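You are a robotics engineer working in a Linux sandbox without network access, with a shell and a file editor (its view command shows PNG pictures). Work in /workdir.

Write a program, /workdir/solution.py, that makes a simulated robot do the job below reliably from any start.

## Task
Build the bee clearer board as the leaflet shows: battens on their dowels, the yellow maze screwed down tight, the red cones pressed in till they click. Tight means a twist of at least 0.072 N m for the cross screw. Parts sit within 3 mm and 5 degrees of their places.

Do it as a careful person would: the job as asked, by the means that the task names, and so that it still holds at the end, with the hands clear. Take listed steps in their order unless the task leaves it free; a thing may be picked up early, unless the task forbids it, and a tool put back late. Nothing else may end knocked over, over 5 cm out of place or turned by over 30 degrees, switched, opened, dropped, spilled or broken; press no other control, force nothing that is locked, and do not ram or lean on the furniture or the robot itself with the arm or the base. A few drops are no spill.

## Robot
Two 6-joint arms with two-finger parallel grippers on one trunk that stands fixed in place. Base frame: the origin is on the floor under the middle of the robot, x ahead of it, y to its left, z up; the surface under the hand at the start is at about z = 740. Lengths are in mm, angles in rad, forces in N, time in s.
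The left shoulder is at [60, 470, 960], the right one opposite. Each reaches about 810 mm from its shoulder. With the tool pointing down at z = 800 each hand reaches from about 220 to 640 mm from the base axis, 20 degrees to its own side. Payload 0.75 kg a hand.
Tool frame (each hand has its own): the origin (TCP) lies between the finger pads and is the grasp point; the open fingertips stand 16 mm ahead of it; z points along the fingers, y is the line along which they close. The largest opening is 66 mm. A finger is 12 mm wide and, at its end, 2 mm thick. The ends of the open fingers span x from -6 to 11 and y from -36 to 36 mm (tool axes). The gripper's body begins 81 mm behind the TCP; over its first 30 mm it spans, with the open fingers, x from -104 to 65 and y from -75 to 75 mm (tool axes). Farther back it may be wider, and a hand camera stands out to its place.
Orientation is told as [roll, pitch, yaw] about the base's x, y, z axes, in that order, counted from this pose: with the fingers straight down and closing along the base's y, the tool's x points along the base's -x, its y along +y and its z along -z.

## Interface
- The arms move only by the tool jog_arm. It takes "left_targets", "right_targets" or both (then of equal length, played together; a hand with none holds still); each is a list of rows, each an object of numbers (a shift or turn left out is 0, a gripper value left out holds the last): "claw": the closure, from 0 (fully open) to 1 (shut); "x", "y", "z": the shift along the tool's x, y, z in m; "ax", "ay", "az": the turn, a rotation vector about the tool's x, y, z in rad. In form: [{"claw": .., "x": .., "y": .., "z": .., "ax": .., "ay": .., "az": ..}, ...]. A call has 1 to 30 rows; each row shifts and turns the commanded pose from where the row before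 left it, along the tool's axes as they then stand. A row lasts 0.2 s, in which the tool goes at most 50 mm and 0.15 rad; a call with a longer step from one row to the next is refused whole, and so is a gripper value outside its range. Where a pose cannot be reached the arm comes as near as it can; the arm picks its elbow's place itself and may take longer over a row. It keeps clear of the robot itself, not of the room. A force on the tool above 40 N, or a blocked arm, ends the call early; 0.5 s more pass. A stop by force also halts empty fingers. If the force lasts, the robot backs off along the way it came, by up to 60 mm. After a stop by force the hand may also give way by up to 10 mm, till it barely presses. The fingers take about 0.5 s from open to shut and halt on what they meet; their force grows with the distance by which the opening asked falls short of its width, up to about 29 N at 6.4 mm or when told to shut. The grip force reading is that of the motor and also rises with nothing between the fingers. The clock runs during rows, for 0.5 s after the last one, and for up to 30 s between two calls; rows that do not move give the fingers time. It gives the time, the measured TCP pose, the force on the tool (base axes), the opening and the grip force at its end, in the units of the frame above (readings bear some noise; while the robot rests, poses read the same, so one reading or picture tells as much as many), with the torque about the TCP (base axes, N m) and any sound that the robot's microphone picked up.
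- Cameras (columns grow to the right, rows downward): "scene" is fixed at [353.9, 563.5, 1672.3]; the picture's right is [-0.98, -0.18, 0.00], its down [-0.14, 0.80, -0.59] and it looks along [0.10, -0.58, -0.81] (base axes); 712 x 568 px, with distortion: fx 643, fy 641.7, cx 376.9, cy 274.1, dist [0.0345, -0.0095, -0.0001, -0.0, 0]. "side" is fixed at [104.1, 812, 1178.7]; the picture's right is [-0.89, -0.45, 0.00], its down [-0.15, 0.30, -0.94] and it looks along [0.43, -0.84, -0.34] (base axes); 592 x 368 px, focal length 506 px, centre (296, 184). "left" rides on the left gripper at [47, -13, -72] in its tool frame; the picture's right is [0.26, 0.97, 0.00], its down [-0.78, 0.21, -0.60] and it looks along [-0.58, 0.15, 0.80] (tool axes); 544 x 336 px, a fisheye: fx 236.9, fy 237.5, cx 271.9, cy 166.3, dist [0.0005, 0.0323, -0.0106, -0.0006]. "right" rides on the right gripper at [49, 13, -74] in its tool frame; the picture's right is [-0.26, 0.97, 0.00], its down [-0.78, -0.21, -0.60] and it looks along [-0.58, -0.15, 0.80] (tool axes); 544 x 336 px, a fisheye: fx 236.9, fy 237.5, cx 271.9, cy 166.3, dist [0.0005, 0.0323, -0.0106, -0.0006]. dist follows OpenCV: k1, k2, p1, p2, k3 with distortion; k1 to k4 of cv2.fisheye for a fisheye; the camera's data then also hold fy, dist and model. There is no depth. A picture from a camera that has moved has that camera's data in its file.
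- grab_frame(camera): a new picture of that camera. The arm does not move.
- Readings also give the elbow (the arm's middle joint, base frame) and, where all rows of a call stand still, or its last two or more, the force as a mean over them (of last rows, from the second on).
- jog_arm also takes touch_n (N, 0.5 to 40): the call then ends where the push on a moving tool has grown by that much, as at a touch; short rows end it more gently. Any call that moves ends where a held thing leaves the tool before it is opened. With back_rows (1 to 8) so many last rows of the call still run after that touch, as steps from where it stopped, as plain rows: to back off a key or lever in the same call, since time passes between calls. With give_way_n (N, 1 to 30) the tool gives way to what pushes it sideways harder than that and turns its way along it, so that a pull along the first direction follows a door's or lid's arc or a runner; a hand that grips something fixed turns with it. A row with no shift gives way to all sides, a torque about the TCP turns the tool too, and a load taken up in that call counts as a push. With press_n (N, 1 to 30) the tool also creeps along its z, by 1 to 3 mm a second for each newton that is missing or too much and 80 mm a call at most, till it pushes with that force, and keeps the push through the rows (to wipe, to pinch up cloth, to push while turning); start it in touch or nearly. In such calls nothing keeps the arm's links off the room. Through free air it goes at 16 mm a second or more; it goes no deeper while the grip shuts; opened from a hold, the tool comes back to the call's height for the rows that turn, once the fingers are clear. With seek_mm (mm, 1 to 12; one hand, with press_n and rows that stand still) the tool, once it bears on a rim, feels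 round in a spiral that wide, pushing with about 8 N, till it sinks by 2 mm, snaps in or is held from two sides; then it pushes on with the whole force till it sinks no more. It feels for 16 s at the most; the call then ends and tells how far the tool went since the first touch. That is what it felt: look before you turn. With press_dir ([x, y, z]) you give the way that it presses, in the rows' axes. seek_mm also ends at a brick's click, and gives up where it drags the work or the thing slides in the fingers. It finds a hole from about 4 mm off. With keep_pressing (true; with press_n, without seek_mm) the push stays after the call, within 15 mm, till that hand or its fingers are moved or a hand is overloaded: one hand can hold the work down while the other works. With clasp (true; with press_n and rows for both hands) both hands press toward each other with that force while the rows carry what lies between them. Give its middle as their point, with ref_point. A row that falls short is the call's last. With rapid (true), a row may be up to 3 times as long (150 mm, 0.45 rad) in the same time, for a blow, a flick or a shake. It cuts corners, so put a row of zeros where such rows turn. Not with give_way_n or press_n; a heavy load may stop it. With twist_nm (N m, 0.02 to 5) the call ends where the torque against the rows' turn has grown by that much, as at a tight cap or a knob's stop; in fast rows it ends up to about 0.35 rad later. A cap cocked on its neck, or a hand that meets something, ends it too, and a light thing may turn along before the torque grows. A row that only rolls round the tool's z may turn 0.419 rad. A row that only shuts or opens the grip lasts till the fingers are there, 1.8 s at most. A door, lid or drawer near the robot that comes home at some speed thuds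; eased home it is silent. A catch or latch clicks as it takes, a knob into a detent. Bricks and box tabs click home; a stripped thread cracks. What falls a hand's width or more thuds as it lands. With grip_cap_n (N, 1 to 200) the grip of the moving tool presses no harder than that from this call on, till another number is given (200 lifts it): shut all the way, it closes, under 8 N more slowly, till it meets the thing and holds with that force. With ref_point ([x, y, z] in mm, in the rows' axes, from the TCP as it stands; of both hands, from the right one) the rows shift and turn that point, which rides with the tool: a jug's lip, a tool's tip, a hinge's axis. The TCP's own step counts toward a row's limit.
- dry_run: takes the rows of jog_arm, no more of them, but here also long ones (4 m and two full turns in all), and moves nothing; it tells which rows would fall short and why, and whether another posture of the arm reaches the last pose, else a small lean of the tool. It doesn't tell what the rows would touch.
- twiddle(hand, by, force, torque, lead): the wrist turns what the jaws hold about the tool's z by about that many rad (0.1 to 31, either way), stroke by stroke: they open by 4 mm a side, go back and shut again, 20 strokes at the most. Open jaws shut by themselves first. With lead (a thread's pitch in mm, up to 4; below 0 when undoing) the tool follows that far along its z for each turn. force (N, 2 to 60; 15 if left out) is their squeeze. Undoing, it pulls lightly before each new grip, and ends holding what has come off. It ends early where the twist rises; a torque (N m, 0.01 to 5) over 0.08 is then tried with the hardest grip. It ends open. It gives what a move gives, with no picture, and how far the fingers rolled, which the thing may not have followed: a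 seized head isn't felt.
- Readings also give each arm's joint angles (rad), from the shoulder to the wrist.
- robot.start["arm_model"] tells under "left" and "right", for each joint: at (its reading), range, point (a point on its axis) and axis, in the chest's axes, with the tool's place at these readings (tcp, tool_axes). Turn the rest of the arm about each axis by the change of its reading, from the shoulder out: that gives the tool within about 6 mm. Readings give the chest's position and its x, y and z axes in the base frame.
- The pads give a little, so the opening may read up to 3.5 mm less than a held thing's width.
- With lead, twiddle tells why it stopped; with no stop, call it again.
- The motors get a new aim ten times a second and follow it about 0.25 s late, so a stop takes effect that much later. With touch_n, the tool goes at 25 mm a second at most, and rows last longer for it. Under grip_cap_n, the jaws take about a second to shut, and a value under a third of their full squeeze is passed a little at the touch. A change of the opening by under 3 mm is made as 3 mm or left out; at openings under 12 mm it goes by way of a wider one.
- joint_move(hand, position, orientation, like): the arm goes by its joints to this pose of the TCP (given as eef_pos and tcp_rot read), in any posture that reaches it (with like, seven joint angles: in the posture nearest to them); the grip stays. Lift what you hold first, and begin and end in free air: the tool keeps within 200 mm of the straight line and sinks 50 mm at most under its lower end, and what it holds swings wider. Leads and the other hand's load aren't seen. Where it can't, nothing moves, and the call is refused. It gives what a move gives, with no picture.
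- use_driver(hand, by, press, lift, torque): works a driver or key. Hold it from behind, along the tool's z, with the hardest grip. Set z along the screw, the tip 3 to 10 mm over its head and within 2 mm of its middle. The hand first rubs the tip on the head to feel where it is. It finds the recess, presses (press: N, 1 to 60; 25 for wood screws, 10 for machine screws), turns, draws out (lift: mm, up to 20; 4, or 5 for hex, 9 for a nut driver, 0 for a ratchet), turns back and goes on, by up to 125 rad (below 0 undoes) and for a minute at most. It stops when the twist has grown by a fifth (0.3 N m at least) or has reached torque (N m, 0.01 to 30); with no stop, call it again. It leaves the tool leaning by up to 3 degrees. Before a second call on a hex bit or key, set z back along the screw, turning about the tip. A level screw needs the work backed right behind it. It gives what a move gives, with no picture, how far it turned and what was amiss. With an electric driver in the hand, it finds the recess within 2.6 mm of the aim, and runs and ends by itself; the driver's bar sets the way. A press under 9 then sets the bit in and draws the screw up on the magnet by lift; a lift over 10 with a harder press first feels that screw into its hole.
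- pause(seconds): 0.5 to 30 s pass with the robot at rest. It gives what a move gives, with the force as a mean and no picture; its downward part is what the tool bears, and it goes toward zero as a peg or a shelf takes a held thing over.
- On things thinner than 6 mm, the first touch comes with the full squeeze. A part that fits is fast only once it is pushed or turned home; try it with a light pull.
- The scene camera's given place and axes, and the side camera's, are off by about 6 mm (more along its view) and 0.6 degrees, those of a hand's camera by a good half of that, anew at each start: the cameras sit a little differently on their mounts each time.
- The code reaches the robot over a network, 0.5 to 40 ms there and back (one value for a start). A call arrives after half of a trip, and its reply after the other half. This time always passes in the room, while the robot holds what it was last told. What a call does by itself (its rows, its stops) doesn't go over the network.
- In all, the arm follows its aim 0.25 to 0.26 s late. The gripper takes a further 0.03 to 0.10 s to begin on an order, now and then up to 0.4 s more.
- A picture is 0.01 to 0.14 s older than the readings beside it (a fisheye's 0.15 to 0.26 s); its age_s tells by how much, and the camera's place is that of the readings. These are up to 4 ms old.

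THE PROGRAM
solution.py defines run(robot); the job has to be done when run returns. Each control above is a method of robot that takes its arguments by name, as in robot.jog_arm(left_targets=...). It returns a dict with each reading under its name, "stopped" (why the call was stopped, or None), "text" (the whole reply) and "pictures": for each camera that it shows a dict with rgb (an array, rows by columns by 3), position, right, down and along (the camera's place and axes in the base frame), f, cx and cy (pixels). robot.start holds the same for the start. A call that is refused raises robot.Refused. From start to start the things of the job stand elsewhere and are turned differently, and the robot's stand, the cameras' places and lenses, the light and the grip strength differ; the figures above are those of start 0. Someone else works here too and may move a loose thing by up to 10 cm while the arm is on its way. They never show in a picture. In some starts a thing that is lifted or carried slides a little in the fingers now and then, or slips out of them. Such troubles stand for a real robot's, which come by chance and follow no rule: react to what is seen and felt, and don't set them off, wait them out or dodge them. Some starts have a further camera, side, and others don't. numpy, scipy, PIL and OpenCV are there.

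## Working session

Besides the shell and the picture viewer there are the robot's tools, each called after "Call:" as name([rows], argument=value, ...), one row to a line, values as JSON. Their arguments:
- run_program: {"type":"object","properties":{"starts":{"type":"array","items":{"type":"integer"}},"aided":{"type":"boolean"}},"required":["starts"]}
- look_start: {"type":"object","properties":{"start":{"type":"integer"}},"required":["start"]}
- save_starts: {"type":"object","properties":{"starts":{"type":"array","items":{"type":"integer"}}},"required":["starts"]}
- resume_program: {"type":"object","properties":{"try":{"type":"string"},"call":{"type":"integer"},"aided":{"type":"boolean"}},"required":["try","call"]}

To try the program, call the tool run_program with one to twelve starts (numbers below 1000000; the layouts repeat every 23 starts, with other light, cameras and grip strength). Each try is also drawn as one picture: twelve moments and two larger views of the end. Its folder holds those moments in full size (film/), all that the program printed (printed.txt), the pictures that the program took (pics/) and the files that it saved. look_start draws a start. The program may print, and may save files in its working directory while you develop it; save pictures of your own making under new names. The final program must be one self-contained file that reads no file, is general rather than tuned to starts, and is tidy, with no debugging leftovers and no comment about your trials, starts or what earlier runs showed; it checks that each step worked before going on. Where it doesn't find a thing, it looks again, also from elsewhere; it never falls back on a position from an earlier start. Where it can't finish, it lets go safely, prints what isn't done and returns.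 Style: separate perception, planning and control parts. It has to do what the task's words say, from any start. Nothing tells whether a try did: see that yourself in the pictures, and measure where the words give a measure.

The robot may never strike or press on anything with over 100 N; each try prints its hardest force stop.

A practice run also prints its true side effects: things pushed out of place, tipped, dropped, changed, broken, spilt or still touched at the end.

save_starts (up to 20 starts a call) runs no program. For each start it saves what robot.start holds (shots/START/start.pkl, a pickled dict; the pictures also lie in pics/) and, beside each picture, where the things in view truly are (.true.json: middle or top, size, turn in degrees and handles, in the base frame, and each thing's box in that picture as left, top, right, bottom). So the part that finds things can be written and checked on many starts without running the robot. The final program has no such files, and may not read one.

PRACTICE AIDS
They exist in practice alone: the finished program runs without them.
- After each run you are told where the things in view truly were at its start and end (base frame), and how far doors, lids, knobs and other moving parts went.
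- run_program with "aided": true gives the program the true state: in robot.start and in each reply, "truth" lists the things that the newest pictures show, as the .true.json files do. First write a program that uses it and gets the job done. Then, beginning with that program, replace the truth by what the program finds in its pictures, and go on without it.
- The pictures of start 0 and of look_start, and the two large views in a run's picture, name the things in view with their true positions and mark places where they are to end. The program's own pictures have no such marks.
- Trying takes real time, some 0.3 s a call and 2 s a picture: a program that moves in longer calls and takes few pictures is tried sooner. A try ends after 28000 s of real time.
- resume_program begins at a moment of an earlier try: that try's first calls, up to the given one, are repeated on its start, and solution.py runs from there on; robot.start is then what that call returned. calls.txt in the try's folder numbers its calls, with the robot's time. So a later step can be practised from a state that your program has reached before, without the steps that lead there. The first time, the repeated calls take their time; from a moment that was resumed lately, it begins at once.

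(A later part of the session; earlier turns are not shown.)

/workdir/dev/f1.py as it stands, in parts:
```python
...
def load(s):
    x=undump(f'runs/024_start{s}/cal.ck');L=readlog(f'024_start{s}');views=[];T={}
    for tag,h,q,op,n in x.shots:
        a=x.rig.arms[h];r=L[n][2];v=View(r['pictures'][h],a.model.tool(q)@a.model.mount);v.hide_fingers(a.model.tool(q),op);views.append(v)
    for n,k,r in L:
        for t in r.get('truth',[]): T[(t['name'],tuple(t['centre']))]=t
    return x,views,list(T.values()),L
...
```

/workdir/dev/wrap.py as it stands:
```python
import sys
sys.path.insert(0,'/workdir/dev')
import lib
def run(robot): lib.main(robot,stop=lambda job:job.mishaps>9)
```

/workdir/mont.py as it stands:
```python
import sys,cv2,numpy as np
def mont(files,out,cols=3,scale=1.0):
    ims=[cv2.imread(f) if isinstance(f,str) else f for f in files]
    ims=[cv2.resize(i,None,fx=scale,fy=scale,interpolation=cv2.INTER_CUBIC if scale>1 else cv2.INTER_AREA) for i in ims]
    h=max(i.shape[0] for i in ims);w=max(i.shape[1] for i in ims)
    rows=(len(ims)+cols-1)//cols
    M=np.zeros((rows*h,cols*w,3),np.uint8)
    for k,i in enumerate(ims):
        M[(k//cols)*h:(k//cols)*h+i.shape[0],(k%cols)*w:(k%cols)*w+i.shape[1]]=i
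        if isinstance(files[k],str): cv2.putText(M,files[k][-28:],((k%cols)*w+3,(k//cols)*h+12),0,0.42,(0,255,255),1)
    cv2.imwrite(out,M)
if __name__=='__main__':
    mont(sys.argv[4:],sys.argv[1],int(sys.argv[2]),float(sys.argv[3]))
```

View /workdir/v/a.png

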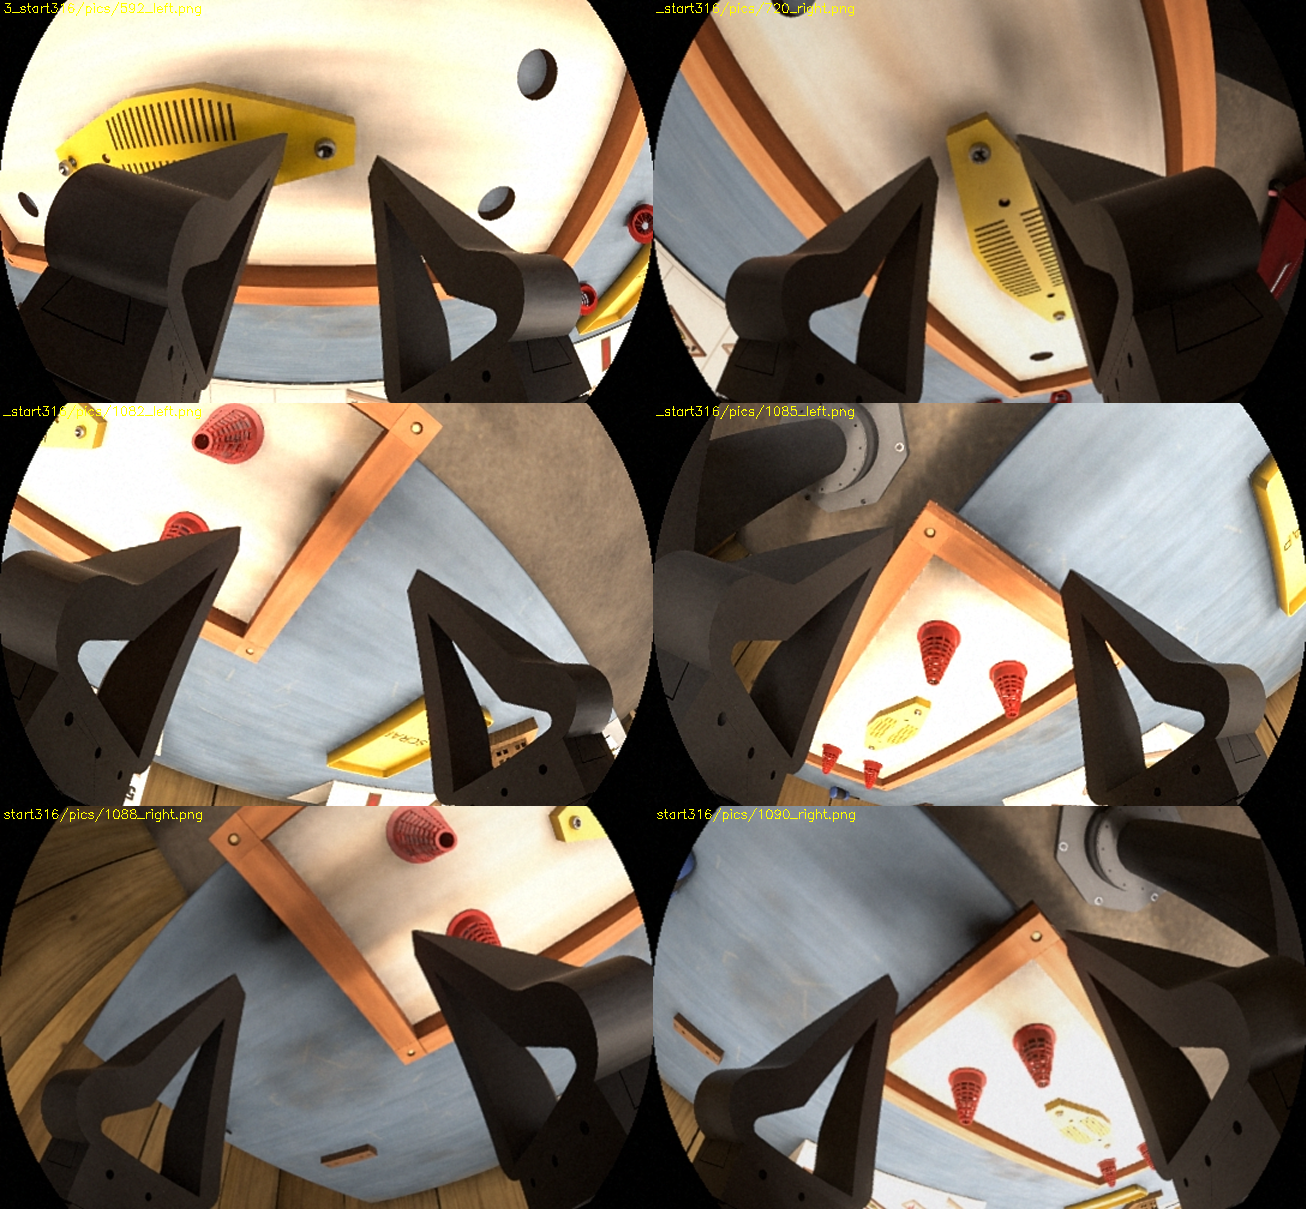

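```bash
cd /workdir && cat src/80_survey.py
```

```text
# ======================================================================================
# Control: looking over the table
# ======================================================================================

Shot = collections.namedtuple("Shot", "view arm q shows_board")


class Survey:
    """Finds the board and everything round it, and calibrates the arms on the way."""

    # Stations: a point of the board as it first lay (x mirrored for the right arm), distance and turn.
    CLOSE = [(230, 20, 330, 0), (150, 0, 290, 0), (120, 30, 190, 0), (200, -20, 200, -0.7), (240, 70, 220, 1.2)]
    WIDE = [(150, 220, 280, 0.4), (400, 240, 280, 0), (370, 100, 270, 0), (370, -90, 270, 0)]
    OVER_THE_TABLE = [(400, 200, 930), (440, 130, 890), (430, 270, 900)]
    SHIFTS = [(0, 0), (-25, 20), (-50, -50), (-10, 45), (-5, -30)]

    def __init__(self, hands):
        self.hands, self.rig, self.room, self.sight = hands, hands.rig, hands.room, hands.sight
        self.board, self.first_place, self.rounds = hands.board, None, 0
        self.places = []                    # of loose things, till they are found again
        self.screw_places = []              # where screws were lost
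        self.distrust_calibration()

    @property
    def assembly_begun(self):
        return any(thing.seat is not None for thing in self.room.things)

    @property
    def screws_missing(self):
        return len(ScrewBlock.SCREWS) - len(self.room.of(SCREW))

    def distrust_calibration(self):
        """Makes the next look round measure the cameras and the arms afresh."""
        self.mounted, self.calibrated = [], False

    def look_round(self):
        """Brings the room up to date. Looks again from elsewhere while a part is missing."""
        for arm in self.rig.arms.values():
            if arm not in self.mounted:
                self._find_mount(arm)
            self.hands.park(arm)
        if not self.calibrated:
            self.sight.restart_calibration(wholly=not self.assembly_begun)
            self._find_board()
            if not self.assembly_begun:
                self.first_place = self.board.frame
        for _ in range(2):
            shift, self.rounds = self.SHIFTS[self.rounds % len(self.SHIFTS)], self.rounds + 1
            shots = [shot for arm in self.rig.arms.values() for shot in self._shots(arm, shift)]
            for view, arm, q, _ in shots:
                view.camera = arm.model.tool(q) @ arm.model.mount
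            chart = Chart([shot.view for shot in shots])
            if not self.calibrated:
                self.room.front, self.room.right = find_table_edges(chart)
                self.calibrated = True
            if self._take_stock(chart):
                break
        if self.room.of(BLOCK) and self.screws_missing:
            self._find_screws()

    def _find_mount(self, arm):
        """Finds how a hand's camera sits on it; the dark fingers show best against the table's middle."""
        self.hands.make_room_for([arm])
        found = []
        for x, y, z in self.OVER_THE_TABLE:
            self.hands.travel(arm, pose((x, y * np.sign(arm.shoulder[1]), z), DOWN), Fingers.WIDEST)
            picture = self.rig.picture(arm.hand)
            found.append(find_camera_mount(picture, told_tool_pose(self.rig.reply, arm.hand), arm.opening))
            if found[-1][1].support > 0.94:
                break
        note("mount", [(m[:3, 3], fit.support) for m, fit in found])  # DEV
        arm.model.mount = max(found, key=lambda pair: pair[1].support)[0]
        self.mounted.append(arm)

    def _distant_views(self):
        """Views of the whole table with their cameras' doubt: the fixed cameras first, then the hands."""
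        for camera in self.rig.fixed_cameras:
            picture = self.rig.picture(camera)
            yield View(picture, told_camera_pose(picture)), spread(6, 8, 0.011, 0.011)
        for arm, x in itertools.product(self.rig.arms.values(), (520, 440)):
            tool = looking_at(arm, np.array([x, 0.3 * arm.shoulder[1] - 60, TABLE]), 340)
            if tool is not None:
                self.hands.travel(arm, tool, Fingers.WIDEST)
                view = self.rig.look(arm)
                self.hands.park(arm)
                yield view, spread(8, 8, 0.05, 0.05)

    def _find_board(self):
        for view, doubt in self._distant_views():
            frame = find_board(view, self.sight.assembly, doubt, self.board.local)
            if frame is not None:
                self.board.frame = frame
                self.sight.calibration.board_may_have_moved(15, 0.02)
                if self.board not in self.room.things:
                    self.room.things.append(self.board)
                return
        raise Mishap("the board is not to be seen")

    def _shot(self, arm, point, distance, turn):
        """Looks at a point, or somewhat to its left where the wall is in the way, if the arm can."""
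        tools = [looking_at(arm, point + (0, aside, 0), distance, turn) for aside in (0, 25, 50)]
        tool = next((tool for tool in tools if tool is not None and arm.model.joints_for(tool) is not None
                     and self.room.hand_gap(tool, Fingers.WIDEST) > 5), None)
        if tool is None:
            return None
        self.hands.travel(arm, tool, Fingers.WIDEST)
        view = self.rig.look(arm)
        try:
            self.sight.board_in(arm, view)
        except Mishap:
            return Shot(view, arm, arm.q, False)
        return Shot(view, arm, arm.q, True)

    def _shots(self, arm, shift):
        """One arm's views from its stations."""
        side = np.sign(arm.shoulder[1])
        stations = [(self.board.frame, self.CLOSE[:1] if self.calibrated else self.CLOSE),
                    (self.first_place, self.CLOSE[1:2] * self.calibrated + self.WIDE)]
        shots = [self._shot(arm, apply(frame, (side * (x + shift[0]), y + shift[1], 0)), distance, turn)
                 for frame, own in stations for x, y, distance, turn in own]
        shots = [shot for shot in shots if shot is not None]
        self.hands.park(arm)
        if sum(shot.shows_board for shot in shots) < (1 if self.calibrated else 4):
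            self._find_board()
            raise Mishap(f"the {arm.hand} hand did not see the board")
        return shots

    def _take_stock(self, chart):
        """Finds all that is not fixed anew. Tells whether all parts are there."""
        room, complete = self.room, True
        blocks = room.of(BLOCK)
        self.places += [(thing.shape, thing.frame[:3, 3]) for thing in room.things if thing.seat is None]
        self.screw_places += [screw.frame[:3, 3] for screw in room.of(SCREW)
                              if screw.seat is None and screw.carrier not in blocks]
        room.things[:] = [thing for thing in room.things if thing.seat is not None
                          or thing in [self.board] + blocks or thing.carrier in blocks]
        for shape in (LONG, SHORT, MAZE, CONE, BLOCK):
            wanted = max(sum(slot.shape is shape for slot in SLOTS), 1) - len(room.of(shape))
            places = [place for own, place in self.places if own is shape]
            frames = find_parts(chart, shape, wanted, room, self.board, places) if wanted else []
            complete &= len(frames) == wanted
            for part in [Part(shape, frame) for frame in frames]:
                room.things.append(part)
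                self._note_carrier(part)
                for at in ScrewBlock.SCREWS if shape is BLOCK else ():
                    room.things.append(Part(SCREW, pose(at), part))
        room.things += find_lumps(chart, room)
        note("stock", chart, room)  # DEV
        self.places = [] if complete else self.places
        return complete

    def _note_carrier(self, part):
        if resting_height(part.frame[:3, 3], self.board) > TABLE:
            part.ride(self.board)

    def _close_shots(self, point, turns):
        """Views of a point from the nearer arm."""
        arm = min(self.rig.arms.values(), key=lambda arm: norm(arm.shoulder - point))
        self.hands.make_room_for([arm])
        shots = [self._shot(arm, point, 165, turn) for turn in turns]
        return [shot for shot in shots if shot is not None]

    def _find_screws(self):
        """Looks for lost screws: in the block, in the maze's holes, and round the places where they were lost."""
        room, (block,) = self.room, self.room.of(BLOCK)
        for view, arm, _, _ in self._close_shots(block.frame[:3, 3], [0]):
            with contextlib.suppress(Mishap):
                filled = screws_in_block(view, self.sight.resting(arm, view, block))
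                room.things[:] = [thing for thing in room.things if thing.carrier is not block]
                room.things += [Part(SCREW, pose(at), block) for at in filled]
        for seat in [slot.seats[0] for slot in SLOTS if slot.shape is SCREW]:
            point = (self.board.frame @ seat)[:3, 3]
            if self.screws_missing and any(norm((point - place)[:2]) < 8 for place in self.screw_places):
                self._look_into_maze(seat)
        asides = [np.zeros(3)] + [110 * rot_z(heading)[:, 0] for heading in circle(6)]
        for aside, place in itertools.product(asides, self.screw_places[::-1][:2]):
            if self.screws_missing:
                self._look_for_screw(place * (1, 1, 0) + aside + TABLE * EZ)
        self.screw_places = self.screw_places if self.screws_missing else []

    def _look_into_maze(self, seat):
        screw = Part(SCREW, raised(seat, Screw.STANDING), self.board)
        screw.seat = seat
        if all(norm(other.frame[:3, 3] - screw.frame[:3, 3]) > 10 for other in self.room.of(SCREW)):
            for view, arm, _, _ in self._close_shots(screw.frame[:3, 3], [0]):
                with contextlib.suppress(Mishap):
                    self.sight.standing_proud(view, screw, self.sight.screw_seat(arm, view, seat), Screw.STANDING)
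                    self.room.things.append(screw)

    def _look_for_screw(self, point):
        shots = self._close_shots(point, [0, 0.7, -0.7]) if self.room.on_table(point, 0) else []
        if shots:
            frame = find_loose_screw(Chart([shot.view for shot in shots], 2.0), point, self.room, self.board)
            if frame is not None:
                self.room.things.append(Part(SCREW, frame))
                self._note_carrier(self.room.things[-1])
```

```bash
cd /workdir && cat src/65_sight.py; grep -n "not seen where" src/*.py
```

```text
# ======================================================================================
# Control: looking
# ======================================================================================

class Sight:
    """Looks through the hand cameras and keeps the things' poses up to date."""

    IN_HAND = np.array([1.5, 0.6, 1.0, 0.02, 0.04, 0.015])
    IN_BOTH_HANDS = np.array([1.5, 0.6, 1.0, 0.02, 0.004, 0.004])
    BY_THE_HEAD = np.array([0.7, 0.4, 0.3, 0.015, 0.035, 0.001])

    def __init__(self, rig, room):
        self.rig, self.room = rig, room
        self.board = Part(BOARD, None)
        self.restart_calibration(wholly=True)

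    def restart_calibration(self, wholly):
        """Doubts the arms' errors as much as at first; wholly also forgets what they were found to be."""
        models = {hand: arm.model for hand, arm in self.rig.arms.items()}
        for model in models.values() if wholly else ():
            model.errors[:] = 0
        self.calibration = Calibration(models, self.board)

    def board_was_touched(self):
        self.calibration.board_may_have_moved(2.0, 0.006)

    @property
    def assembly(self):
        return Assembly([thing for thing in self.room.things if thing.seat is not None])

    def _in_the_way(self, part):
        """The things that may hide a part; an obstacle's box is too rough for that."""
        return [thing for thing in self.room.things if thing is not part and not isinstance(thing.shape, Lump)]

    def board_in(self, arm, view):
        """The board's pose as this hand will meet it."""
        assembly, loose = self.assembly, [thing for thing in self._in_the_way(self.board) if thing.seat is None]
        for distance, turn in ((0.3, 0.001), (8.0, 0.03)):
            self.calibration.board_may_have_moved(distance, turn)
            frame = self.calibration.see_board(arm.hand, arm.q, view, assembly, loose)
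            if frame is not None:
                return frame
        raise Mishap("the board is not seen where it was")

    def _best(self, view, part, starts, prior, pivot):
        lever = carried(pivot, starts[0][:3, 3])
        shape, others = part.shape, self._in_the_way(part)
        if shape is SCREW and part.carrier in self.rig.arms.values():
            shape, others = HELD_SCREW, ()
        elif shape is SCREW and part.seat is None:
            shape = screw_on_ground(view, starts[0][:3, 3], self.board)
        fit = best_fit(view, shape, starts, lever @ prior @ lever.T, others)
        note(part.shape.name, view, fit, starts[0])  # DEV
        return fit

    @staticmethod
    def _convinces(fit, shape):
        least = (0.5, 5) if shape is SCREW else (0.6, 10)
        return fit.good(*least) and fit.missed < 0.58

    def _fit(self, view, part, start, prior, pivot):
        fit = self._best(view, part, [start] * 3, prior, pivot)
        if not self._convinces(fit, part.shape):
            raise Mishap(f"the {part.shape.name} is not seen where it was")
        return fit.frame

    def resting(self, arm, view, part, across=2.5, turn=0.03, askew=False):
        """The pose of a part that lies about where it is thought to; askew, it may be propped up on something."""
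        if part.shape in (CONE, SCREW):
            pivot, prior = part.frame[:3, 3], spread(across, 0.5, 0.02, 4 * turn)
        else:
            pivot, prior = arm.tool[:3, 3] * (1, 1, 0) + part.frame[2, 3] * EZ, spread(across, 0.5, 0.004, turn)
        prior += self.calibration.doubt(arm.hand, arm.q, pivot) + askew * spread(0, 4, 0.05, 0)
        return squared_up(part.shape, self._fit(view, part, part.frame, prior, pivot))

    def locate(self, arm, view, part):
        """The pose of a part that is to be gripped, as this hand will meet it."""
        if part.seat is not None:
            return self.board_in(arm, view) @ part.local
        if part.carrier is not None and part.carrier.shape is BLOCK:
            return self.resting(arm, view, part.carrier) @ part.local
        for across, turn, askew in ((2.5, 0.03, False), (7, 0.08, False), (5, 0.05, True)):
            with contextlib.suppress(Mishap):
                part.frame = self.resting(arm, view, part, across, turn, askew)
                return part.frame
        raise Mishap(f"the {part.shape.name} is not seen where it was")

    def held(self, arm, view, hold):
        """Measures how a held part lies in this hand; it may have slid or swung between the pads."""
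        part, expected, axes = hold.part, hold.expected(arm), np.kron(np.eye(2), arm.tool[:3, :3])
        deviations = (self.BY_THE_HEAD if part.shape is SCREW else
                      self.IN_BOTH_HANDS if len(hold.arms) == 2 else self.IN_HAND)
        prior = axes @ np.diag(deviations ** 2) @ axes.T
        pivot = expected[:3, 3] if part.shape is SCREW else apply(arm.tool, Fingers.PAD)
        fit = self._best(view, part, [expected] * 3, prior, pivot)
        if fit.support < 0.88 or not self._convinces(fit, part.shape):
            slides = [axes @ (x * deviations[0], 0, z, 0, swing * deviations[4], 0)
                      for swing in (0, -7, 7) for z in (0, 4, -4) for x in (0, -4.5, 4.5, -9, 9)]
            starts = [nudged(expected, carried(pivot, expected[:3, 3]) @ slide) for slide in slides]
            other = self._best(view, part, starts, 5 * prior, pivot)
            if other.support > fit.support + 0.12 or other.support > 0.75 and not self._convinces(fit, part.shape):
                fit = other
        if self._convinces(fit, part.shape):
            hold.regrip(arm, inverse(fit.frame) @ arm.tool)

    def held_on_its_tip(self, arm, view, hold, height):
        """Measures a held screw whose tip stands at a known height, which tells its distance from the camera."""
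        expected = hold.expected(arm)
        tip = apply(expected, -Screw.LENGTH * EZ)
        standing = view.eye + (tip - view.eye) * (height - view.eye[2]) / (tip[2] - view.eye[2])
        starts = [pose(standing, rot(swing * arm.tool[:3, 1])) @ shifted(expected, -tip)
                  for swing in (0, 0, 0.07, -0.07, 0.14, -0.14, 0.21, -0.21)]
        fit = self._best(view, hold.part, starts, spread(0.7, 0.15, 0.03, 0.001), standing)
        hold.regrip(arm, inverse(fit.frame if self._convinces(fit, SCREW) else starts[0]) @ arm.tool)

    def off_seat(self, arm, view, part, seat):
        """How far each hole of a part seems to lie from its seat; its height is less sure and counts half."""
        seated = self.board_in(arm, view) @ seat
        prior = spread(1.2, 2.0, 2.0 / norm(part.shape.holes).max(), 0.01)
        found, wanted = (apply(frame, part.shape.holes)
                         for frame in (self._fit(view, part, seated, prior, seated[:3, 3]), seated))
        return np.maximum(norm(cross(found - wanted, unit(wanted - view.eye))), (found - wanted)[:, 2] / 2)

    def screw_seat(self, arm, view, seat):
        """Where a screw's seat on the maze is, as this hand will meet it."""
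        (maze,) = self.room.of(MAZE)
        self.board_was_touched()
        with contextlib.suppress(Mishap):
            self.board_in(arm, view)
        return self.resting(arm, view, maze, 1.5, 0.01) @ inverse(maze.local) @ seat

    def standing_proud(self, view, screw, seated, expected):
        """How far a screw's head stands above its seat."""
        start = raised(seated, expected)
        frame = self._fit(view, screw, start, spread(0.25, 1.2, 0.015, 0.001), start[:3, 3])
        return frame[2, 3] - seated[2, 3]
src/65_sight.py:43:        raise Mishap("the board is not seen where it was")
src/65_sight.py:64:            raise Mishap(f"the {part.shape.name} is not seen where it was")
src/65_sight.py:86:        raise Mishap(f"the {part.shape.name} is not seen where it was")
```

```bash
cd /workdir && cp dev/wrap.py solution.py && sed -n 1,200p dev/lib.py
```

```text
import glob,sys,pickle,time,os
sys.path.insert(0,'/workdir');sys.path.insert(0,'/workdir/dev')
for _f in sorted(glob.glob('/workdir/src/*.py')): exec(compile(open(_f).read(),_f,'exec'),globals())
np.set_printoptions(precision=2,suppress=True,linewidth=170)
from mont import mont
class Rec:
    """records all calls to log.pkl (appended)"""
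    def __init__(s,robot):
        s.r=robot;s.start=robot.start;s.Refused=robot.Refused;s.f=open('log.pkl','wb');s.n=0;s.last=None
        pickle.dump(('start',{},robot.start),s.f)
    def __getattr__(s,name):
        def f(**k):
            s.n+=1;s.last=name
            r=getattr(s.r,name)(**k);pickle.dump((name,k,r),s.f);s.f.flush();return r
        return f
    def note(s,name,**k): pickle.dump(('note:'+name,k,None),s.f);s.f.flush()
def readlog(d):
    out=[];f=open((glob.glob(f'/workdir/runs/{d}/log.pkl') or glob.glob(f'/workdir/runs/{d}*/log.pkl'))[0],'rb')
    while True:
        try: out.append(pickle.load(f))
        except EOFError: return out
def start(s): return pickle.load(open(f'/workdir/shots/{s}/start.pkl','rb'))
def draw(view,fits=(),scale=1):
    im=np.clip(view.rgb,0,255).astype(np.uint8)[:,:,::-1].copy();im[view.usable==0]=im[view.usable==0]//2+(40,0,40)
    im=cv2.resize(im,None,fx=scale,fy=scale,interpolation=cv2.INTER_CUBIC)
    for f in fits:
        if not hasattr(f,'search'): continue
        for u,ok in zip(f.search.pixels,f.on_edge): cv2.circle(im,tuple(np.rint((u+0.5)*scale-0.5).astype(int)),1,(0,200,0) if ok else (255,0,255),-1)
    return im
def logpics(run):
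    L=readlog(run);out=[];last=None
    for n,k,r in L:
        if r is not None and r.get('time_s') is not None: last=r
        if n=='grab_frame': out.append((k['camera'],r['pictures'][k['camera']],last))
    return L[0][2],out
STATE={'k':0}
def note(label,*a):
    x=STATE.get('x');n=(x.robot.n+x.calls0) if x else 0
    if a and isinstance(a[0],View):
        view,fit=a[0],(a[1] if len(a)>1 else None);os.makedirs('v',exist_ok=True);STATE['k']+=1;k=STATE['k']
        cv2.imwrite(f'v/{k:03d}{label[:6].replace(" ","")}.jpg',draw(view,[fit] if fit else []),[1,93])
        a=(f'#{k}',)+(('%.2f %d w%.2f'%(fit.support,fit.found,fit.weakest),twist_between(a[2],fit.frame)*[1,1,1,1e3,1e3,1e3]) if fit else ())
    if label=='stock':
        os.makedirs('v',exist_ok=True);STATE['k']+=1;cv2.imwrite(f"v/{STATE['k']:03d}stock.jpg",draw_room(*a));a=(f"#{STATE['k']}",a[1].front,a[1].right,[(t.shape.name[:5],t.frame[:2,3]) for t in a[1].things])
    def f(v):
        if isinstance(v,np.ndarray): return '('+' '.join('%.1f'%u for u in v.ravel())+')'
        if isinstance(v,(list,tuple)): return ' '.join(map(f,v))
        return '%.2f'%v if isinstance(v,float) else str(v)
    with open('log.txt','a') as o: print(f'[{n}]',label,f(a),file=o)
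SHARED=dict(BOARD=BOARD,MAZE=MAZE,CONE=CONE,SCREW=SCREW,BLOCK=BLOCK,LONG=LONG,SHORT=SHORT)
def dump(o,path):
    class P(pickle.Pickler):
        def persistent_id(s,v): return next((k for k,u in SHARED.items() if u is v),None)
    with open(path,'wb') as f: P(f).dump(o)
def undump(path):
    class U(pickle.Unpickler):
        def persistent_load(s,k): return SHARED[k]
    return U(open(path,'rb')).load()

def draw_room(ch,room,im=None):
    im=np.dstack([ch.blend(lambda c:c[...,k]) for k in (2,1,0)]).clip(0,255).astype(np.uint8)[::-1,::-1].copy()
    P=lambda p:np.rint(np.c_[(ch.HIGH[1]-p[:,1]),(ch.HIGH[0]-p[:,0])]/ch.cell-1).astype(np.int32)
    for t in room.things:
        lo,hi=t.shape.blocks[:,0].min(0),t.shape.blocks[:,1].max(0)
        cv2.polylines(im,[cv2.convexHull(P(apply(t.frame,box_points(lo,hi,1000))))],True,(0,0,255) if hi[2]>100 else (255,0,255) if isinstance(t.shape,Lump) else (0,255,0))
    cv2.polylines(im,[P(np.array([[900,room.right],[room.front,room.right],[room.front,640]]))],False,(255,255,0))
    return im
def keyof(r): return '%.2f_%s'%(r['time_s'],'_'.join('%.3f'%v for v in r['left_joint angles']+r['right_joint angles']))
class Stop(BaseException): pass
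def checkpoint(job):
    x=STATE.get('x')
    if x is None: return
    n=x.robot.n+x.calls0;os.makedirs('ck',exist_ok=True)
    if x.robot.n and x.robot.last!='jog_arm': job.rig.call('pause',seconds=0.5);n+=1
    r=job.rig.robot;job.rig.robot=None;dump((job,n),f'ck/{n}.ck');job.rig.robot=r
    if x.robot.n: open('/workdir/runs/index.txt','a').write(f'{keyof(job.rig.reply)} {os.getcwd()}/ck/{n}.ck\n')
    note('CK','t=%.0f cpu=%.0f wall=%.0f'%(job.rig.reply['time_s'],time.process_time(),time.time()-x.t0))
    if x.stop(job): raise Stop
def resumed(robot):
    key=np.array(keyof(robot.start).split('_'),float)
    path=min((l.split() for l in open('/workdir/runs/index.txt')),key=lambda l:np.abs(np.array(l[0].split('_'),float)-key).sum())[1]
    job,n=undump(path)
    for arm in job.arms: arm.read(robot.start)
    return job,n
def mend(job):
    job.__dict__.setdefault('rakes',0);job.__dict__.setdefault('setbacks',collections.Counter());job.screwing.__dict__.setdefault('seen_proud',[]);job.survey.__dict__.setdefault('rounds',1);job.survey.__dict__.setdefault('places',[]);job.survey.__dict__.setdefault('screw_places',[]);job.survey.__dict__.setdefault('mounted',list(job.arms))
def main(robot,stop=lambda job:False,hook=None):
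    import types,traceback
    cv2.setNumThreads(1)
    rec=Rec(robot);x=STATE['x']=types.SimpleNamespace(robot=rec,calls0=0,stop=stop,t0=time.time())
    if robot.start['time_s']>0: job,x.calls0=resumed(robot);job.rig.robot=rec;mend(job)
    else: job=Job(rec)
    try:
        if hook is None or not hook(job): job.run()
    except Stop: print('stopped')
    except Exception: note('CRASH',traceback.format_exc());print('CRASH',traceback.format_exc()[-300:])
    note('END','t=%.0f cpu=%.0f wall=%.0f'%(job.rig.reply['time_s'],time.process_time(),time.time()-x.t0))
def trace_move(arm,before,path,heading,free):
    with open('moves.pkl','ab') as f: pickle.dump((arm.hand,before,np.array(path),heading,arm.aim,arm.q,arm.lag,free),f)

class Replay:
    """feeds a run's logged replies again, from a checkpoint on"""
    class Refused(Exception): pass
    def __init__(s,run,ck):
        s.L=[e for e in readlog(run) if not e[0].startswith('note')];s.start=s.L[0][2]
        first=int(open(f'/workdir/runs/{run}/log.txt').readline()[1:].split(']')[0]) if s.start['time_s']>0 else 0
        s.k=ck-first;s.n=ck
    def __getattr__(s,name):
        def f(**k):
            s.k+=1;s.n+=1
            if s.k>=len(s.L) or s.L[s.k][0]!=name: raise Stop
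            return s.L[s.k][2]
        return f
def replay(run,ck,catch,until=10**9):
    """catch(n,label,*a) sees each note"""
    g=globals();r=Replay(run,ck)
    job=undump(f'/workdir/runs/{run}/ck/{ck}.ck')[0];job.rig.robot=r;STATE['job']=job;mend(job)
    def note(l,*a):
        if r.n>until: raise Stop
        catch(r.n,l,*a)
    old=g['note'],g['checkpoint'];g['note']=note
    def cp(j):
        if r.k+1<len(r.L) and r.L[r.k+1][0]=='pause': r.pause()
    g['checkpoint']=cp
    try: job.run()
    except Stop: pass
    g['note'],g['checkpoint']=old
    return job
def crop(view,fit,point,half=50,scale=4):
    u=view.project(np.array([point]))[0];im=draw(view,[fit] if fit else [],scale);x,y=np.rint(u*scale).astype(int);h=half*scale
    im=cv2.copyMakeBorder(im,h,h,h,h,cv2.BORDER_CONSTANT);return im[y:y+2*h,x:x+2*h].copy()
def cases(shape,held=None,runs='05*'):
    for p in sorted(glob.glob(f'/workdir/data/{runs}.ck')):
        seen=set()
        for c in undump(p)[0]:
            if c['shape'] is shape and held in (None,c['held']) and c['n'] not in seen:
                seen.add(c['n']);c['view'].rgb=c['view'].rgb.astype(np.float32);c['run']=p.split('start')[-1][:-3];yield c
def refit(c,prior=None,n=3):
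    lever=carried(c['pivot'],c['start'][:3,3]);p=c['prior'] if prior is None else prior
    return best_fit(c['view'],c['shape'],[c['start']]*n,lever@p@lever.T,c['others'])
```

Call:
run_program(starts=[315,316])

```text
start 315: the program ran to its end; ended at 1759 s after 986 calls; force stops 0; side effects: none; picture: runs/084_start315/film.png
truly, at the start (base frame, mm): clearer board middle [539.0, -126.0, 753.0], turned -92.0 degrees; long batten middle [283.0, -146.0, 749.0], turned -91.0 degrees; short batten middle [545.0, 183.0, 749.0], turned 3.0 degrees; long batten middle [351.0, -59.0, 749.0], turned -91.0 degrees; short batten middle [526.0, 243.0, 749.0], turned -1.0 degrees; escape maze middle [749.0, -454.0, 745.0], turned -82.0 degrees; escape cone middle [544.0, 312.0, 752.0], turned -76.0 degrees; escape cone middle [319.0, 365.0, 752.0], turned 102.0 degrees; escape cone middle [521.0, -567.0, 752.0], turned -126.0 degrees; escape cone middle [295.0, -551.0, 752.0], turned -122.0 degrees; stubby screwdriver middle [477.0, -459.0, 756.0], turned -24.0 degrees; leaflet middle [796.0, -104.0, 873.0], turned -86.0 degrees
truly, at the end (base frame, mm): clearer board middle [391.0, -105.0, 753.0], turned -90.0 degrees; long batten middle [487.0, -105.0, 758.0], turned -90.0 degrees; short batten middle [393.0, 145.0, 758.0], turned 0.0 degrees; long batten middle [296.0, -104.0, 758.0], turned -90.0 degrees; short batten middle [390.0, -355.0, 758.0], turned 0.0 degrees; escape maze middle [392.0, -105.0, 754.0], turned -90.0 degrees; escape cone middle [430.0, 65.0, 769.0], turned 0.0 degrees; escape cone middle [354.0, 65.0, 769.0], turned -1.0 degrees; escape cone middle [353.0, -275.0, 769.0], turned 40.0 degrees; escape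 cone middle [429.0, -275.0, 769.0], turned 48.0 degrees; cross screw middle [391.0, -175.0, 753.0], turned -27.0 degrees; cross screw middle [392.0, -35.0, 753.0], turned -151.0 degrees; stubby screwdriver middle [477.0, -459.0, 756.0], turned -24.0 degrees; wing nut middle [426.0, 635.0, 862.0], turned -30.0 degrees; scrap tray middle [495.0, 450.0, 751.0], turned -90.0 degrees; roof board middle [455.0, 685.0, 845.0], turned -30.0 degrees
Mishap: the board is not seen where it was.
Mishap: the board is not seen where it was.
The board is built.

start 316: the program ran to its end; ended at 1512 s after 859 calls; force stops 0; side effects: none; picture: runs/084_start316/film.png
truly, at the start (base frame, mm): clearer board middle [610.0, -84.0, 753.0], turned -93.0 degrees; long batten middle [404.0, -16.0, 749.0], turned -88.0 degrees; short batten middle [563.0, 226.0, 749.0], turned -4.0 degrees; long batten middle [450.0, -85.0, 749.0], turned -90.0 degrees; short batten middle [627.0, 282.0, 749.0], turned -3.0 degrees; escape maze middle [543.0, -413.0, 745.0], turned 5.0 degrees; escape cone middle [491.0, 373.0, 752.0], turned 104.0 degrees; escape cone middle [609.0, 355.0, 752.0], turned 16.0 degrees; escape cone middle [404.0, -397.0, 752.0], turned -156.0 degrees; escape cone middle [406.0, -476.0, 752.0], turned -155.0 degrees
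truly, at the end (base frame, mm): clearer board middle [434.0, -9.0, 753.0], turned -90.0 degrees; long batten middle [530.0, -9.0, 758.0], turned -90.0 degrees; short batten middle [434.0, 241.0, 758.0], turned -180.0 degrees; long batten middle [340.0, -9.0, 758.0], turned -90.0 degrees; short batten middle [435.0, -259.0, 758.0], turned -180.0 degrees; escape maze middle [435.0, -9.0, 754.0], turned 90.0 degrees; escape cone middle [472.0, 161.0, 769.0], turned 65.0 degrees; escape cone middle [396.0, 161.0, 769.0], turned -117.0 degrees; escape cone middle [473.0, -179.0, 769.0], turned -79.0 degrees; escape cone middle [397.0, -179.0, 769.0], turned 60.0 degrees; cross screw middle [435.0, -79.0, 753.0], turned 32.0 degrees; stubby screwdriver middle [524.0, -507.0, 756.0], turned -17.0 degrees; scrap tray middle [595.0, 500.0, 751.0], turned -90.0 degrees
The board is built.
```

```bash
cd /workdir && cp dev/good_083.py solution.py; grep -n "MISHAP" -B14 -A3 runs/084_start315/log.txt | cut -c1-220; grep -n "screw b" runs/084_start315/log.txt | cut -c1-200; tail -1 runs/084_start31?/log.txt
```

```text
117-[122] CK t=207 cpu=37 wall=241
118-[122] WORK far long batten (335.0 -115.5 749.0)
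119-[122] fit left right 0.87 10.00 0.00
120-[123] travel 1 (-1.7 -0.5 -0.7 -0.2 -1.3 -5.4)
121-[124] travel 1 (-0.7 -0.7 -1.5 -3.6 2.7 0.1)
122-[125] long batten #44 1.00 149 w0.91 (12.3 -2.7 -2.0 3.4 -4.2 2.7)
123-[126] long batten #45 0.98 88 w0.93 (1.1 1.0 0.4 -0.8 -0.3 0.1)
124-[129] reached (0.7 0.1 0.1 -0.4 -3.7 -0.3) (-0.5 -0.9 -0.3 -2.6 0.1 -2.8)
125-[130] shut 19.00 19.10 33.00 32.60
126-[135] long batten #46 0.97 109 w0.96 (-0.3 0.1 1.8 -1.5 -11.4 -2.3)
127-[135] board #47 0.87 83 w0.84 (-1.1 0.2 1.1 -2.6 2.3 -0.1)
128-[136] long batten #48 0.96 141 w0.91 (0.4 -1.1 1.4 -5.9 -12.0 -0.7)
129-[136] board #49 0.59 26 w0.46 (-0.3 0.3 0.5 -0.6 0.9 -3.5)
130-[136] board #50 0.94 41 w0.88 (-0.7 -0.2 1.8 0.6 6.2 2.2)
131:[136] MISHAP the board is not seen where it was
132-[141] long batten #51 0.98 107 w0.97 (-0.5 -0.0 -0.3 1.7 -2.7 -2.2)
133-[142] long batten #52 0.99 146 w0.98 (0.3 -0.0 -0.1 -2.1 -12.9 -1.7)
134-[144] put (0.4 -0.8 0.6 1.2 0.6 -1.5)
--
173-[178] CK t=286 cpu=61 wall=337
174-[178] WORK far long batten (349.7 -116.7 748.5)
175-[178] fit left right 0.69 9.97 0.04
176-[179] travel 1 (-2.0 -2.0 -0.3 8.9 -2.1 -7.3)
177-[180] travel 1 (0.8 0.4 -1.0 -8.3 -0.1 -1.1)
178-[181] long batten #66 1.00 153 w0.91 (-0.2 0.1 -0.7 1.2 -2.5 -2.7)
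179-[182] long batten #67 0.97 169 w0.96 (0.3 0.7 -0.1 -4.1 -0.2 0.4)
180-[185] reached (0.1 0.0 0.3 -1.3 0.7 3.1) (-0.7 0.4 -0.2 -0.8 7.4 1.4)
181-[186] shut 19.00 19.00 32.70 32.90
182-[191] long batten #68 0.98 109 w0.97 (-0.6 -1.1 1.3 0.8 -13.6 -3.4)
183-[191] board #69 0.97 95 w0.88 (-0.2 0.4 0.8 -2.8 1.6 -0.6)
184-[192] long batten #70 0.97 143 w0.92 (0.8 0.1 0.7 -3.2 -19.5 -2.7)
185-[192] board #71 0.59 28 w0.42 (0.3 0.4 0.1 -0.6 -0.8 -4.0)
186-[192] board #72 0.97 45 w0.95 (0.3 0.0 1.7 1.0 5.6 0.8)
187:[192] MISHAP the board is not seen where it was
188-[197] long batten #73 0.99 105 w0.98 (-0.5 -0.1 -0.2 0.8 -0.7 -2.0)
189-[198] long batten #74 0.98 143 w0.91 (0.4 -0.0 -1.0 -2.8 3.6 -1.9)
190-[200] put (-0.7 -0.5 1.6 0.9 2.9 -1.7)
60:[50] find screw block 0.63 (755.0 605.0) 0.00
61:[50] find screw block 0.57 (443.0 503.0) 0.34
62:[50] find screw block 0.56 (458.0 503.0) 0.00
63:[50] find screw block 0.56 (602.0 -490.0) 0.99
389:[408] screw block #143 1.00 54 w0.95 (1.3 4.4 0.2 0.1 0.2 0.6)
405:[433] screw block #149 0.85 52 w0.47 (2.0 5.5 -0.2 0.9 -0.4 -1.5)tail: option used in invalid context -- 1
```

```bash
cd /workdir && tail -n 1 runs/084_start315/log.txt; sed -n '/^class Calibration/,$p' src/35_calib.py; grep -n "def good" -A8 src/30_fit.py; python mont.py v/a.png 2 1.2 runs/084_start315/v/049* runs/084_start315/v/050* runs/084_start315/v/143* runs/084_start315/v/149*
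```

```text
[986] END t=1759 cpu=162 wall=1997
class Calibration:
    """A Kalman filter over both arms' errors and the board's place, fed by views of the board."""

    UNEXPLAINED = spread(0.35, 0.45, 0.002, 0.0015)
    PLANAR = np.eye(6)[:, [0, 1, 5]]

    def __init__(self, models, board):
        self.models, self.board = models, board
        deviations = np.r_[ArmModel.DEVIATIONS, ArmModel.DEVIATIONS, 0, 0, 0]
        self.covariance = np.diag(deviations ** 2)

    def _errors_of(self, hand):
        size = len(ArmModel.DEVIATIONS)
        return slice(HANDS.index(hand) * size, (HANDS.index(hand) + 1) * size)

    def board_may_have_moved(self, distance, turn):
        self.covariance[-3:, -3:] += np.diag(np.square([distance, distance, turn]))

    def _effect(self, hand, q, point):
        """How a thing at this point seems to move with the state, and what no state explains."""
        lever = carried(self.models[hand].tool(q)[:3, 3], point)
        effect = np.zeros((6, len(self.covariance)))
        effect[:, self._errors_of(hand)] = -lever @ self.models[hand].sensitivity(q)
        return effect, lever @ self.UNEXPLAINED @ lever.T

    def doubt(self, hand, q, point):
        """The covariance that the hand's own uncertainty adds to a thing seen at this point."""
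        effect, unexplained = self._effect(hand, q, point)
        return effect @ self.covariance @ effect.T + unexplained

    def see_board(self, hand, q, view, shape, others):
        """Fits the board and learns from it. Tells where this hand will meet the board, or None."""
        effect, unexplained = self._effect(hand, q, self.board.frame[:3, 3])
        effect[:, -3:] = self.PLANAR
        expected = effect @ self.covariance @ effect.T
        prior = 1.01 * expected + unexplained
        doubt = np.sqrt(np.trace(prior[:3, :3]))
        fit = best_fit(view, shape, [self.board.frame] * (10 if doubt > 15 else 3), prior, others)
        note("board", view, fit, self.board.frame)  # DEV
        if not (fit.good(0.78, 55) if doubt > 6 else fit.good(0.55 if fit.weakest > 0.45 else 0.65)):
            return None
        gain = self.covariance @ effect.T @ np.linalg.inv(prior)
        change = gain @ twist_between(self.board.frame, fit.frame)
        self.covariance -= gain @ (prior - fit.covariance) @ gain.T
        for name, model in self.models.items():
            model.errors += change[self._errors_of(name)]
        self.board.frame = nudged(self.board.frame, self.PLANAR @ change[-3:])
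        camera = self.models[hand].tool(q) @ self.models[hand].mount
        frame, view.camera = camera @ inverse(view.camera) @ fit.frame, camera
        return frame


73:    def good(self, support=0.65, found=30):
74-        return self.support >= support and self.found >= found
75-
76-
77-class EdgeSearch:
78-    """The tone's drops across each visible edge of a shape, within a reach in pixels."""
79-
80-    LEAST_DROP, EDGE_NOISE = 9.0, 0.55
81-
```

View /workdir/v/a.png

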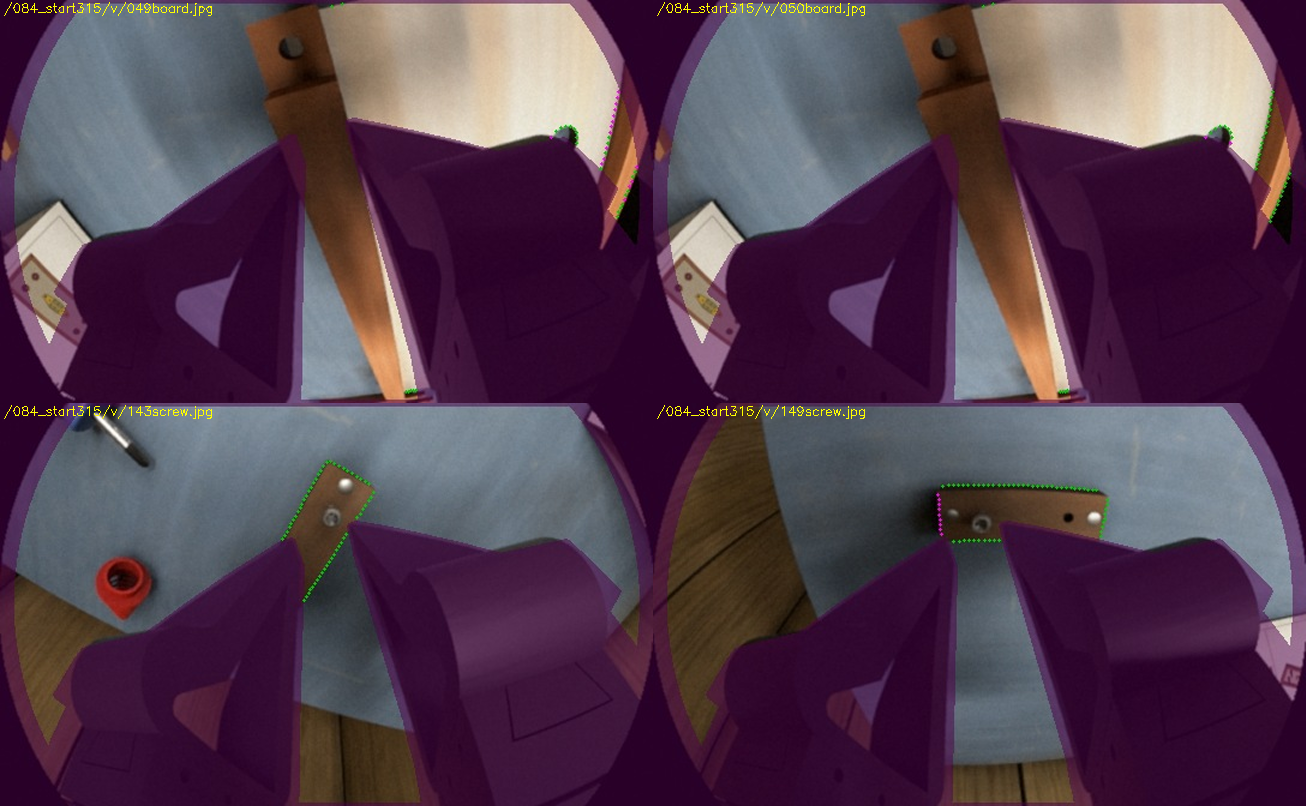

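```bash
cd /workdir && python - <<'E'
import os,json
d='runs/083_start315/pics/'
fs=sorted([f for f in os.listdir(d) if f.endswith('json')],key=lambda f:int(f.split('_')[0]))
print(json.load(open(d+fs[100])))
for f in fs:
    j=json.load(open(d+f))
    p=j.get('position')
    if p and 'right' in f and p[0]>520 and p[1]<-400 and p[2]<900: print(f,[round(v) for v in p])
E
sed -n '/def take/,/^    def [a-z_]*(/p' src/70_hands.py | head -80; sed -n 1,75p src/30_fit.py
```

```text
{'position': [187.8, -391.7, 1038.5], 'right': [-0.3114, 0.9502, 0.0159], 'down': [0.7132, 0.2226, 0.6646], 'along': [0.6279, 0.2183, -0.747], 'f': 236.9, 'cx': 271.9, 'cy': 166.3, 'fy': 237.5, 'dist': [0.0005, 0.0323, -0.0106, -0.0006], 'model': 'fisheye', 'age_s': 0.195}
299_right.json [700, -477, 876]
329_right.json [585, -421, 886]
358_right.json [567, -520, 880]
392_right.json [565, -519, 877]
426_right.json [565, -518, 878]
478_right.json [563, -510, 879]
844_right.json [551, -440, 875]
990_right.json [566, -411, 870]
1004_right.json [549, -435, 873]
    def take(self, part, grips):
        self.reach_round(part, grips)
        if part.shape is SCREW:
            part.ride(None)                 # no longer counted on to stand in the block
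        self.shut_on(grips, part.shape, relax=part.shape is not SCREW)
        arm, grip = next(iter(grips.items()))
        if part.shape is CONE and arm.opening > 2 * Cone.BAND_RADIUS + 2:       # on the thin flange, not on the band
            grips = {arm: grip._replace(tool=raised(grip.tool, 3.5 if is_lying(part.frame) else 2.0))}
            self.rig.set_opening([arm], grip.opening)
            self.rig.glide({arm: part.frame @ grips[arm].tool}, free=False)
            self.shut_on(grips, CONE)
        self.hold = Hold(part, grips)
        self.rise(grips, self.LIFT)
        self.check_hold()

    def check_hold(self):
# ======================================================================================
# Perception: fitting shapes to pictures
# ======================================================================================

def spread(across, height, tilt, turn):
    """The covariance of a twist, from its standard deviations."""
    return np.diag(np.square([across, across, height, tilt, tilt, turn]))


def carried(origin, point):
    """The matrix that retells a twist about origin as a twist about point."""
    matrix = np.eye(6)
    matrix[:3, 3:] = cross(np.eye(3), point - origin).T
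    return matrix


class View:
    """A picture with its lens, its camera's pose and the pixels that show the room."""

    IMAGE_CIRCLE = 1.1

    def __init__(self, picture, camera):
        self.rgb = picture["rgb"].astype(np.float32)
        self.lens, self.camera = Lens(picture), camera
        self.usable = np.zeros(self.rgb.shape[:2], np.uint8)
        self.usable[3:-3, 3:-3] = 1
        if self.lens.fisheye:
            rows, columns = np.indices(self.usable.shape)
            radius = np.hypot(columns - self.lens.centre[0], rows - self.lens.centre[1])
            self.usable[radius > self.IMAGE_CIRCLE * self.lens.focal[0]] = 0

    @property
    def eye(self):
        return self.camera[:3, 3]

    def project(self, points):
        return self.lens.project((points - self.eye) @ self.camera[:3, :3])

    def sees(self, points):
        pixels = np.rint(self.project(points)).astype(int)
        columns, rows = np.moveaxis(np.clip(pixels, 0, self.lens.size - 1), -1, 0)
        return (self.usable[rows, columns] > 0) & ((points - self.eye) @ self.camera[:3, 2] > 5)

    def sample(self, pixels):
        pixels = pixels.astype(np.float32)
        return cv2.remap(self.rgb, pixels[..., 0], pixels[..., 1], cv2.INTER_LINEAR,
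                         borderMode=cv2.BORDER_REPLICATE)

    def hide_fingers(self, tool, opening):
        for hull in Fingers(opening).hulls():
            pixels = cv2.convexHull(np.rint(self.project(apply(tool, hull))).astype(np.int32))
            cv2.fillConvexPoly(self.usable, pixels, 0)
            cv2.polylines(self.usable, [pixels], True, 0, 4)


class Fit:
    """A shape's pose in one view, its covariance, and how much of the shape was found.

    The support is the share of the expected edges that were found. Of the edges that fix a level
    direction, weakest is the least share that was found and missed the greatest that was not.
    """

    def __init__(self, frame, covariance, search=None, on_edge=None):
        self.frame, self.covariance = frame, covariance
        self.found, self.support, self.weakest, self.missed = 0.0, 0.0, 0.0, 1.0
        if search is not None:
            self.found = search.worth[on_edge].sum()
            self.support = self.found / max(search.worth.sum(), 1)
            shares = np.linalg.inv(search.hold() + 0.5 * np.eye(2))
            self.weakest = np.linalg.eigvals(shares @ search.hold(on_edge)).real.min()
            self.missed = np.linalg.eigvals(shares @ search.hold(~on_edge)).real.max()

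    def good(self, support=0.65, found=30):
        return self.support >= support and self.found >= found
```

```bash
cd /workdir && p=runs/083_start315/pics; python mont.py v/a.png 2 1.2 $p/358_right.png $p/392_right.png $p/426_right.png $p/478_right.png; sed -n '/def reach_round/,/^    def shut_on/p' src/70_hands.py; grep -n "def squared_up" -A14 src/*.py
```

```text
    def reach_round(self, part, grips):
        """Brings open fingers round a part, having looked at it from close by."""
        self.make_room_for(grips)
        narrow = min(grip.opening for grip in grips.values()) < 20          # such fingers would hide the part
        for arm, grip in grips.items():
            self.travel(arm, raised(part.frame @ grip.tool, self.HOVER), 40 if narrow else grip.opening)
        goals = {arm: self.sight.locate(arm, self.rig.look(arm), part) @ grip.tool for arm, grip in grips.items()}
        for arm, grip in grips.items() if narrow else ():
            self.rig.set_opening([arm], grip.opening)
        if any(norm(arm.misses(goal, [np.zeros(3)])[0, :2]) > 3 for arm, goal in goals.items()):
            self.rig.glide(all_raised(goals, 24))
        for _ in range(3):
            self.rig.glide(all_raised(goals, 7))
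            self.rig.glide(goals, free=False)
            self.rig.settle(goals, 1.1, 1.1, tries=4)
            if all(norm(arm.misses(goal, [Fingers.PAD])[0]) < (1.8 if part.shape is SCREW else 3.5)
                   for arm, goal in goals.items()):
                break
        note("reached", [twist_between(arm.tool, goal) * [1, 1, 1, 1e3, 1e3, 1e3] for arm, goal in goals.items()])  # DEV

    def shut_on(self, arms, shape, relax=True):
src/20_shapes.py:352:def squared_up(shape, frame):
src/20_shapes.py-353-    """Of the poses that look alike, a long batten's with its x to the left and a round part's with its y level."""
src/20_shapes.py-354-    if shape is LONG and frame[1, 0] < 0:
src/20_shapes.py-355-        return frame @ pose(axes=rot_z(np.pi))
src/20_shapes.py-356-    if shape not in (CONE, SCREW) or tilt_of(frame) < 0.15:
src/20_shapes.py-357-        return frame
src/20_shapes.py-358-    return pose(frame[:3, 3], rot_z(heading_of(frame[:3, 2])) @ rot_y(tilt_of(frame)))
src/20_shapes.py-359-
src/20_shapes.py-360-
src/20_shapes.py-361-def lying_cone(point, heading):
src/20_shapes.py-362-    """A cone that lies with its band over a point of a level face, the tip towards heading."""
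src/20_shapes.py-363-    axes = rot_z(heading) @ rot_y(Cone.LYING_TILT)
src/20_shapes.py-364-    return pose(point + Cone.LYING_HEIGHT * EZ - 10 * axes[:, 2] * (1, 1, 0), axes)
src/20_shapes.py-365-
src/20_shapes.py-366-
```

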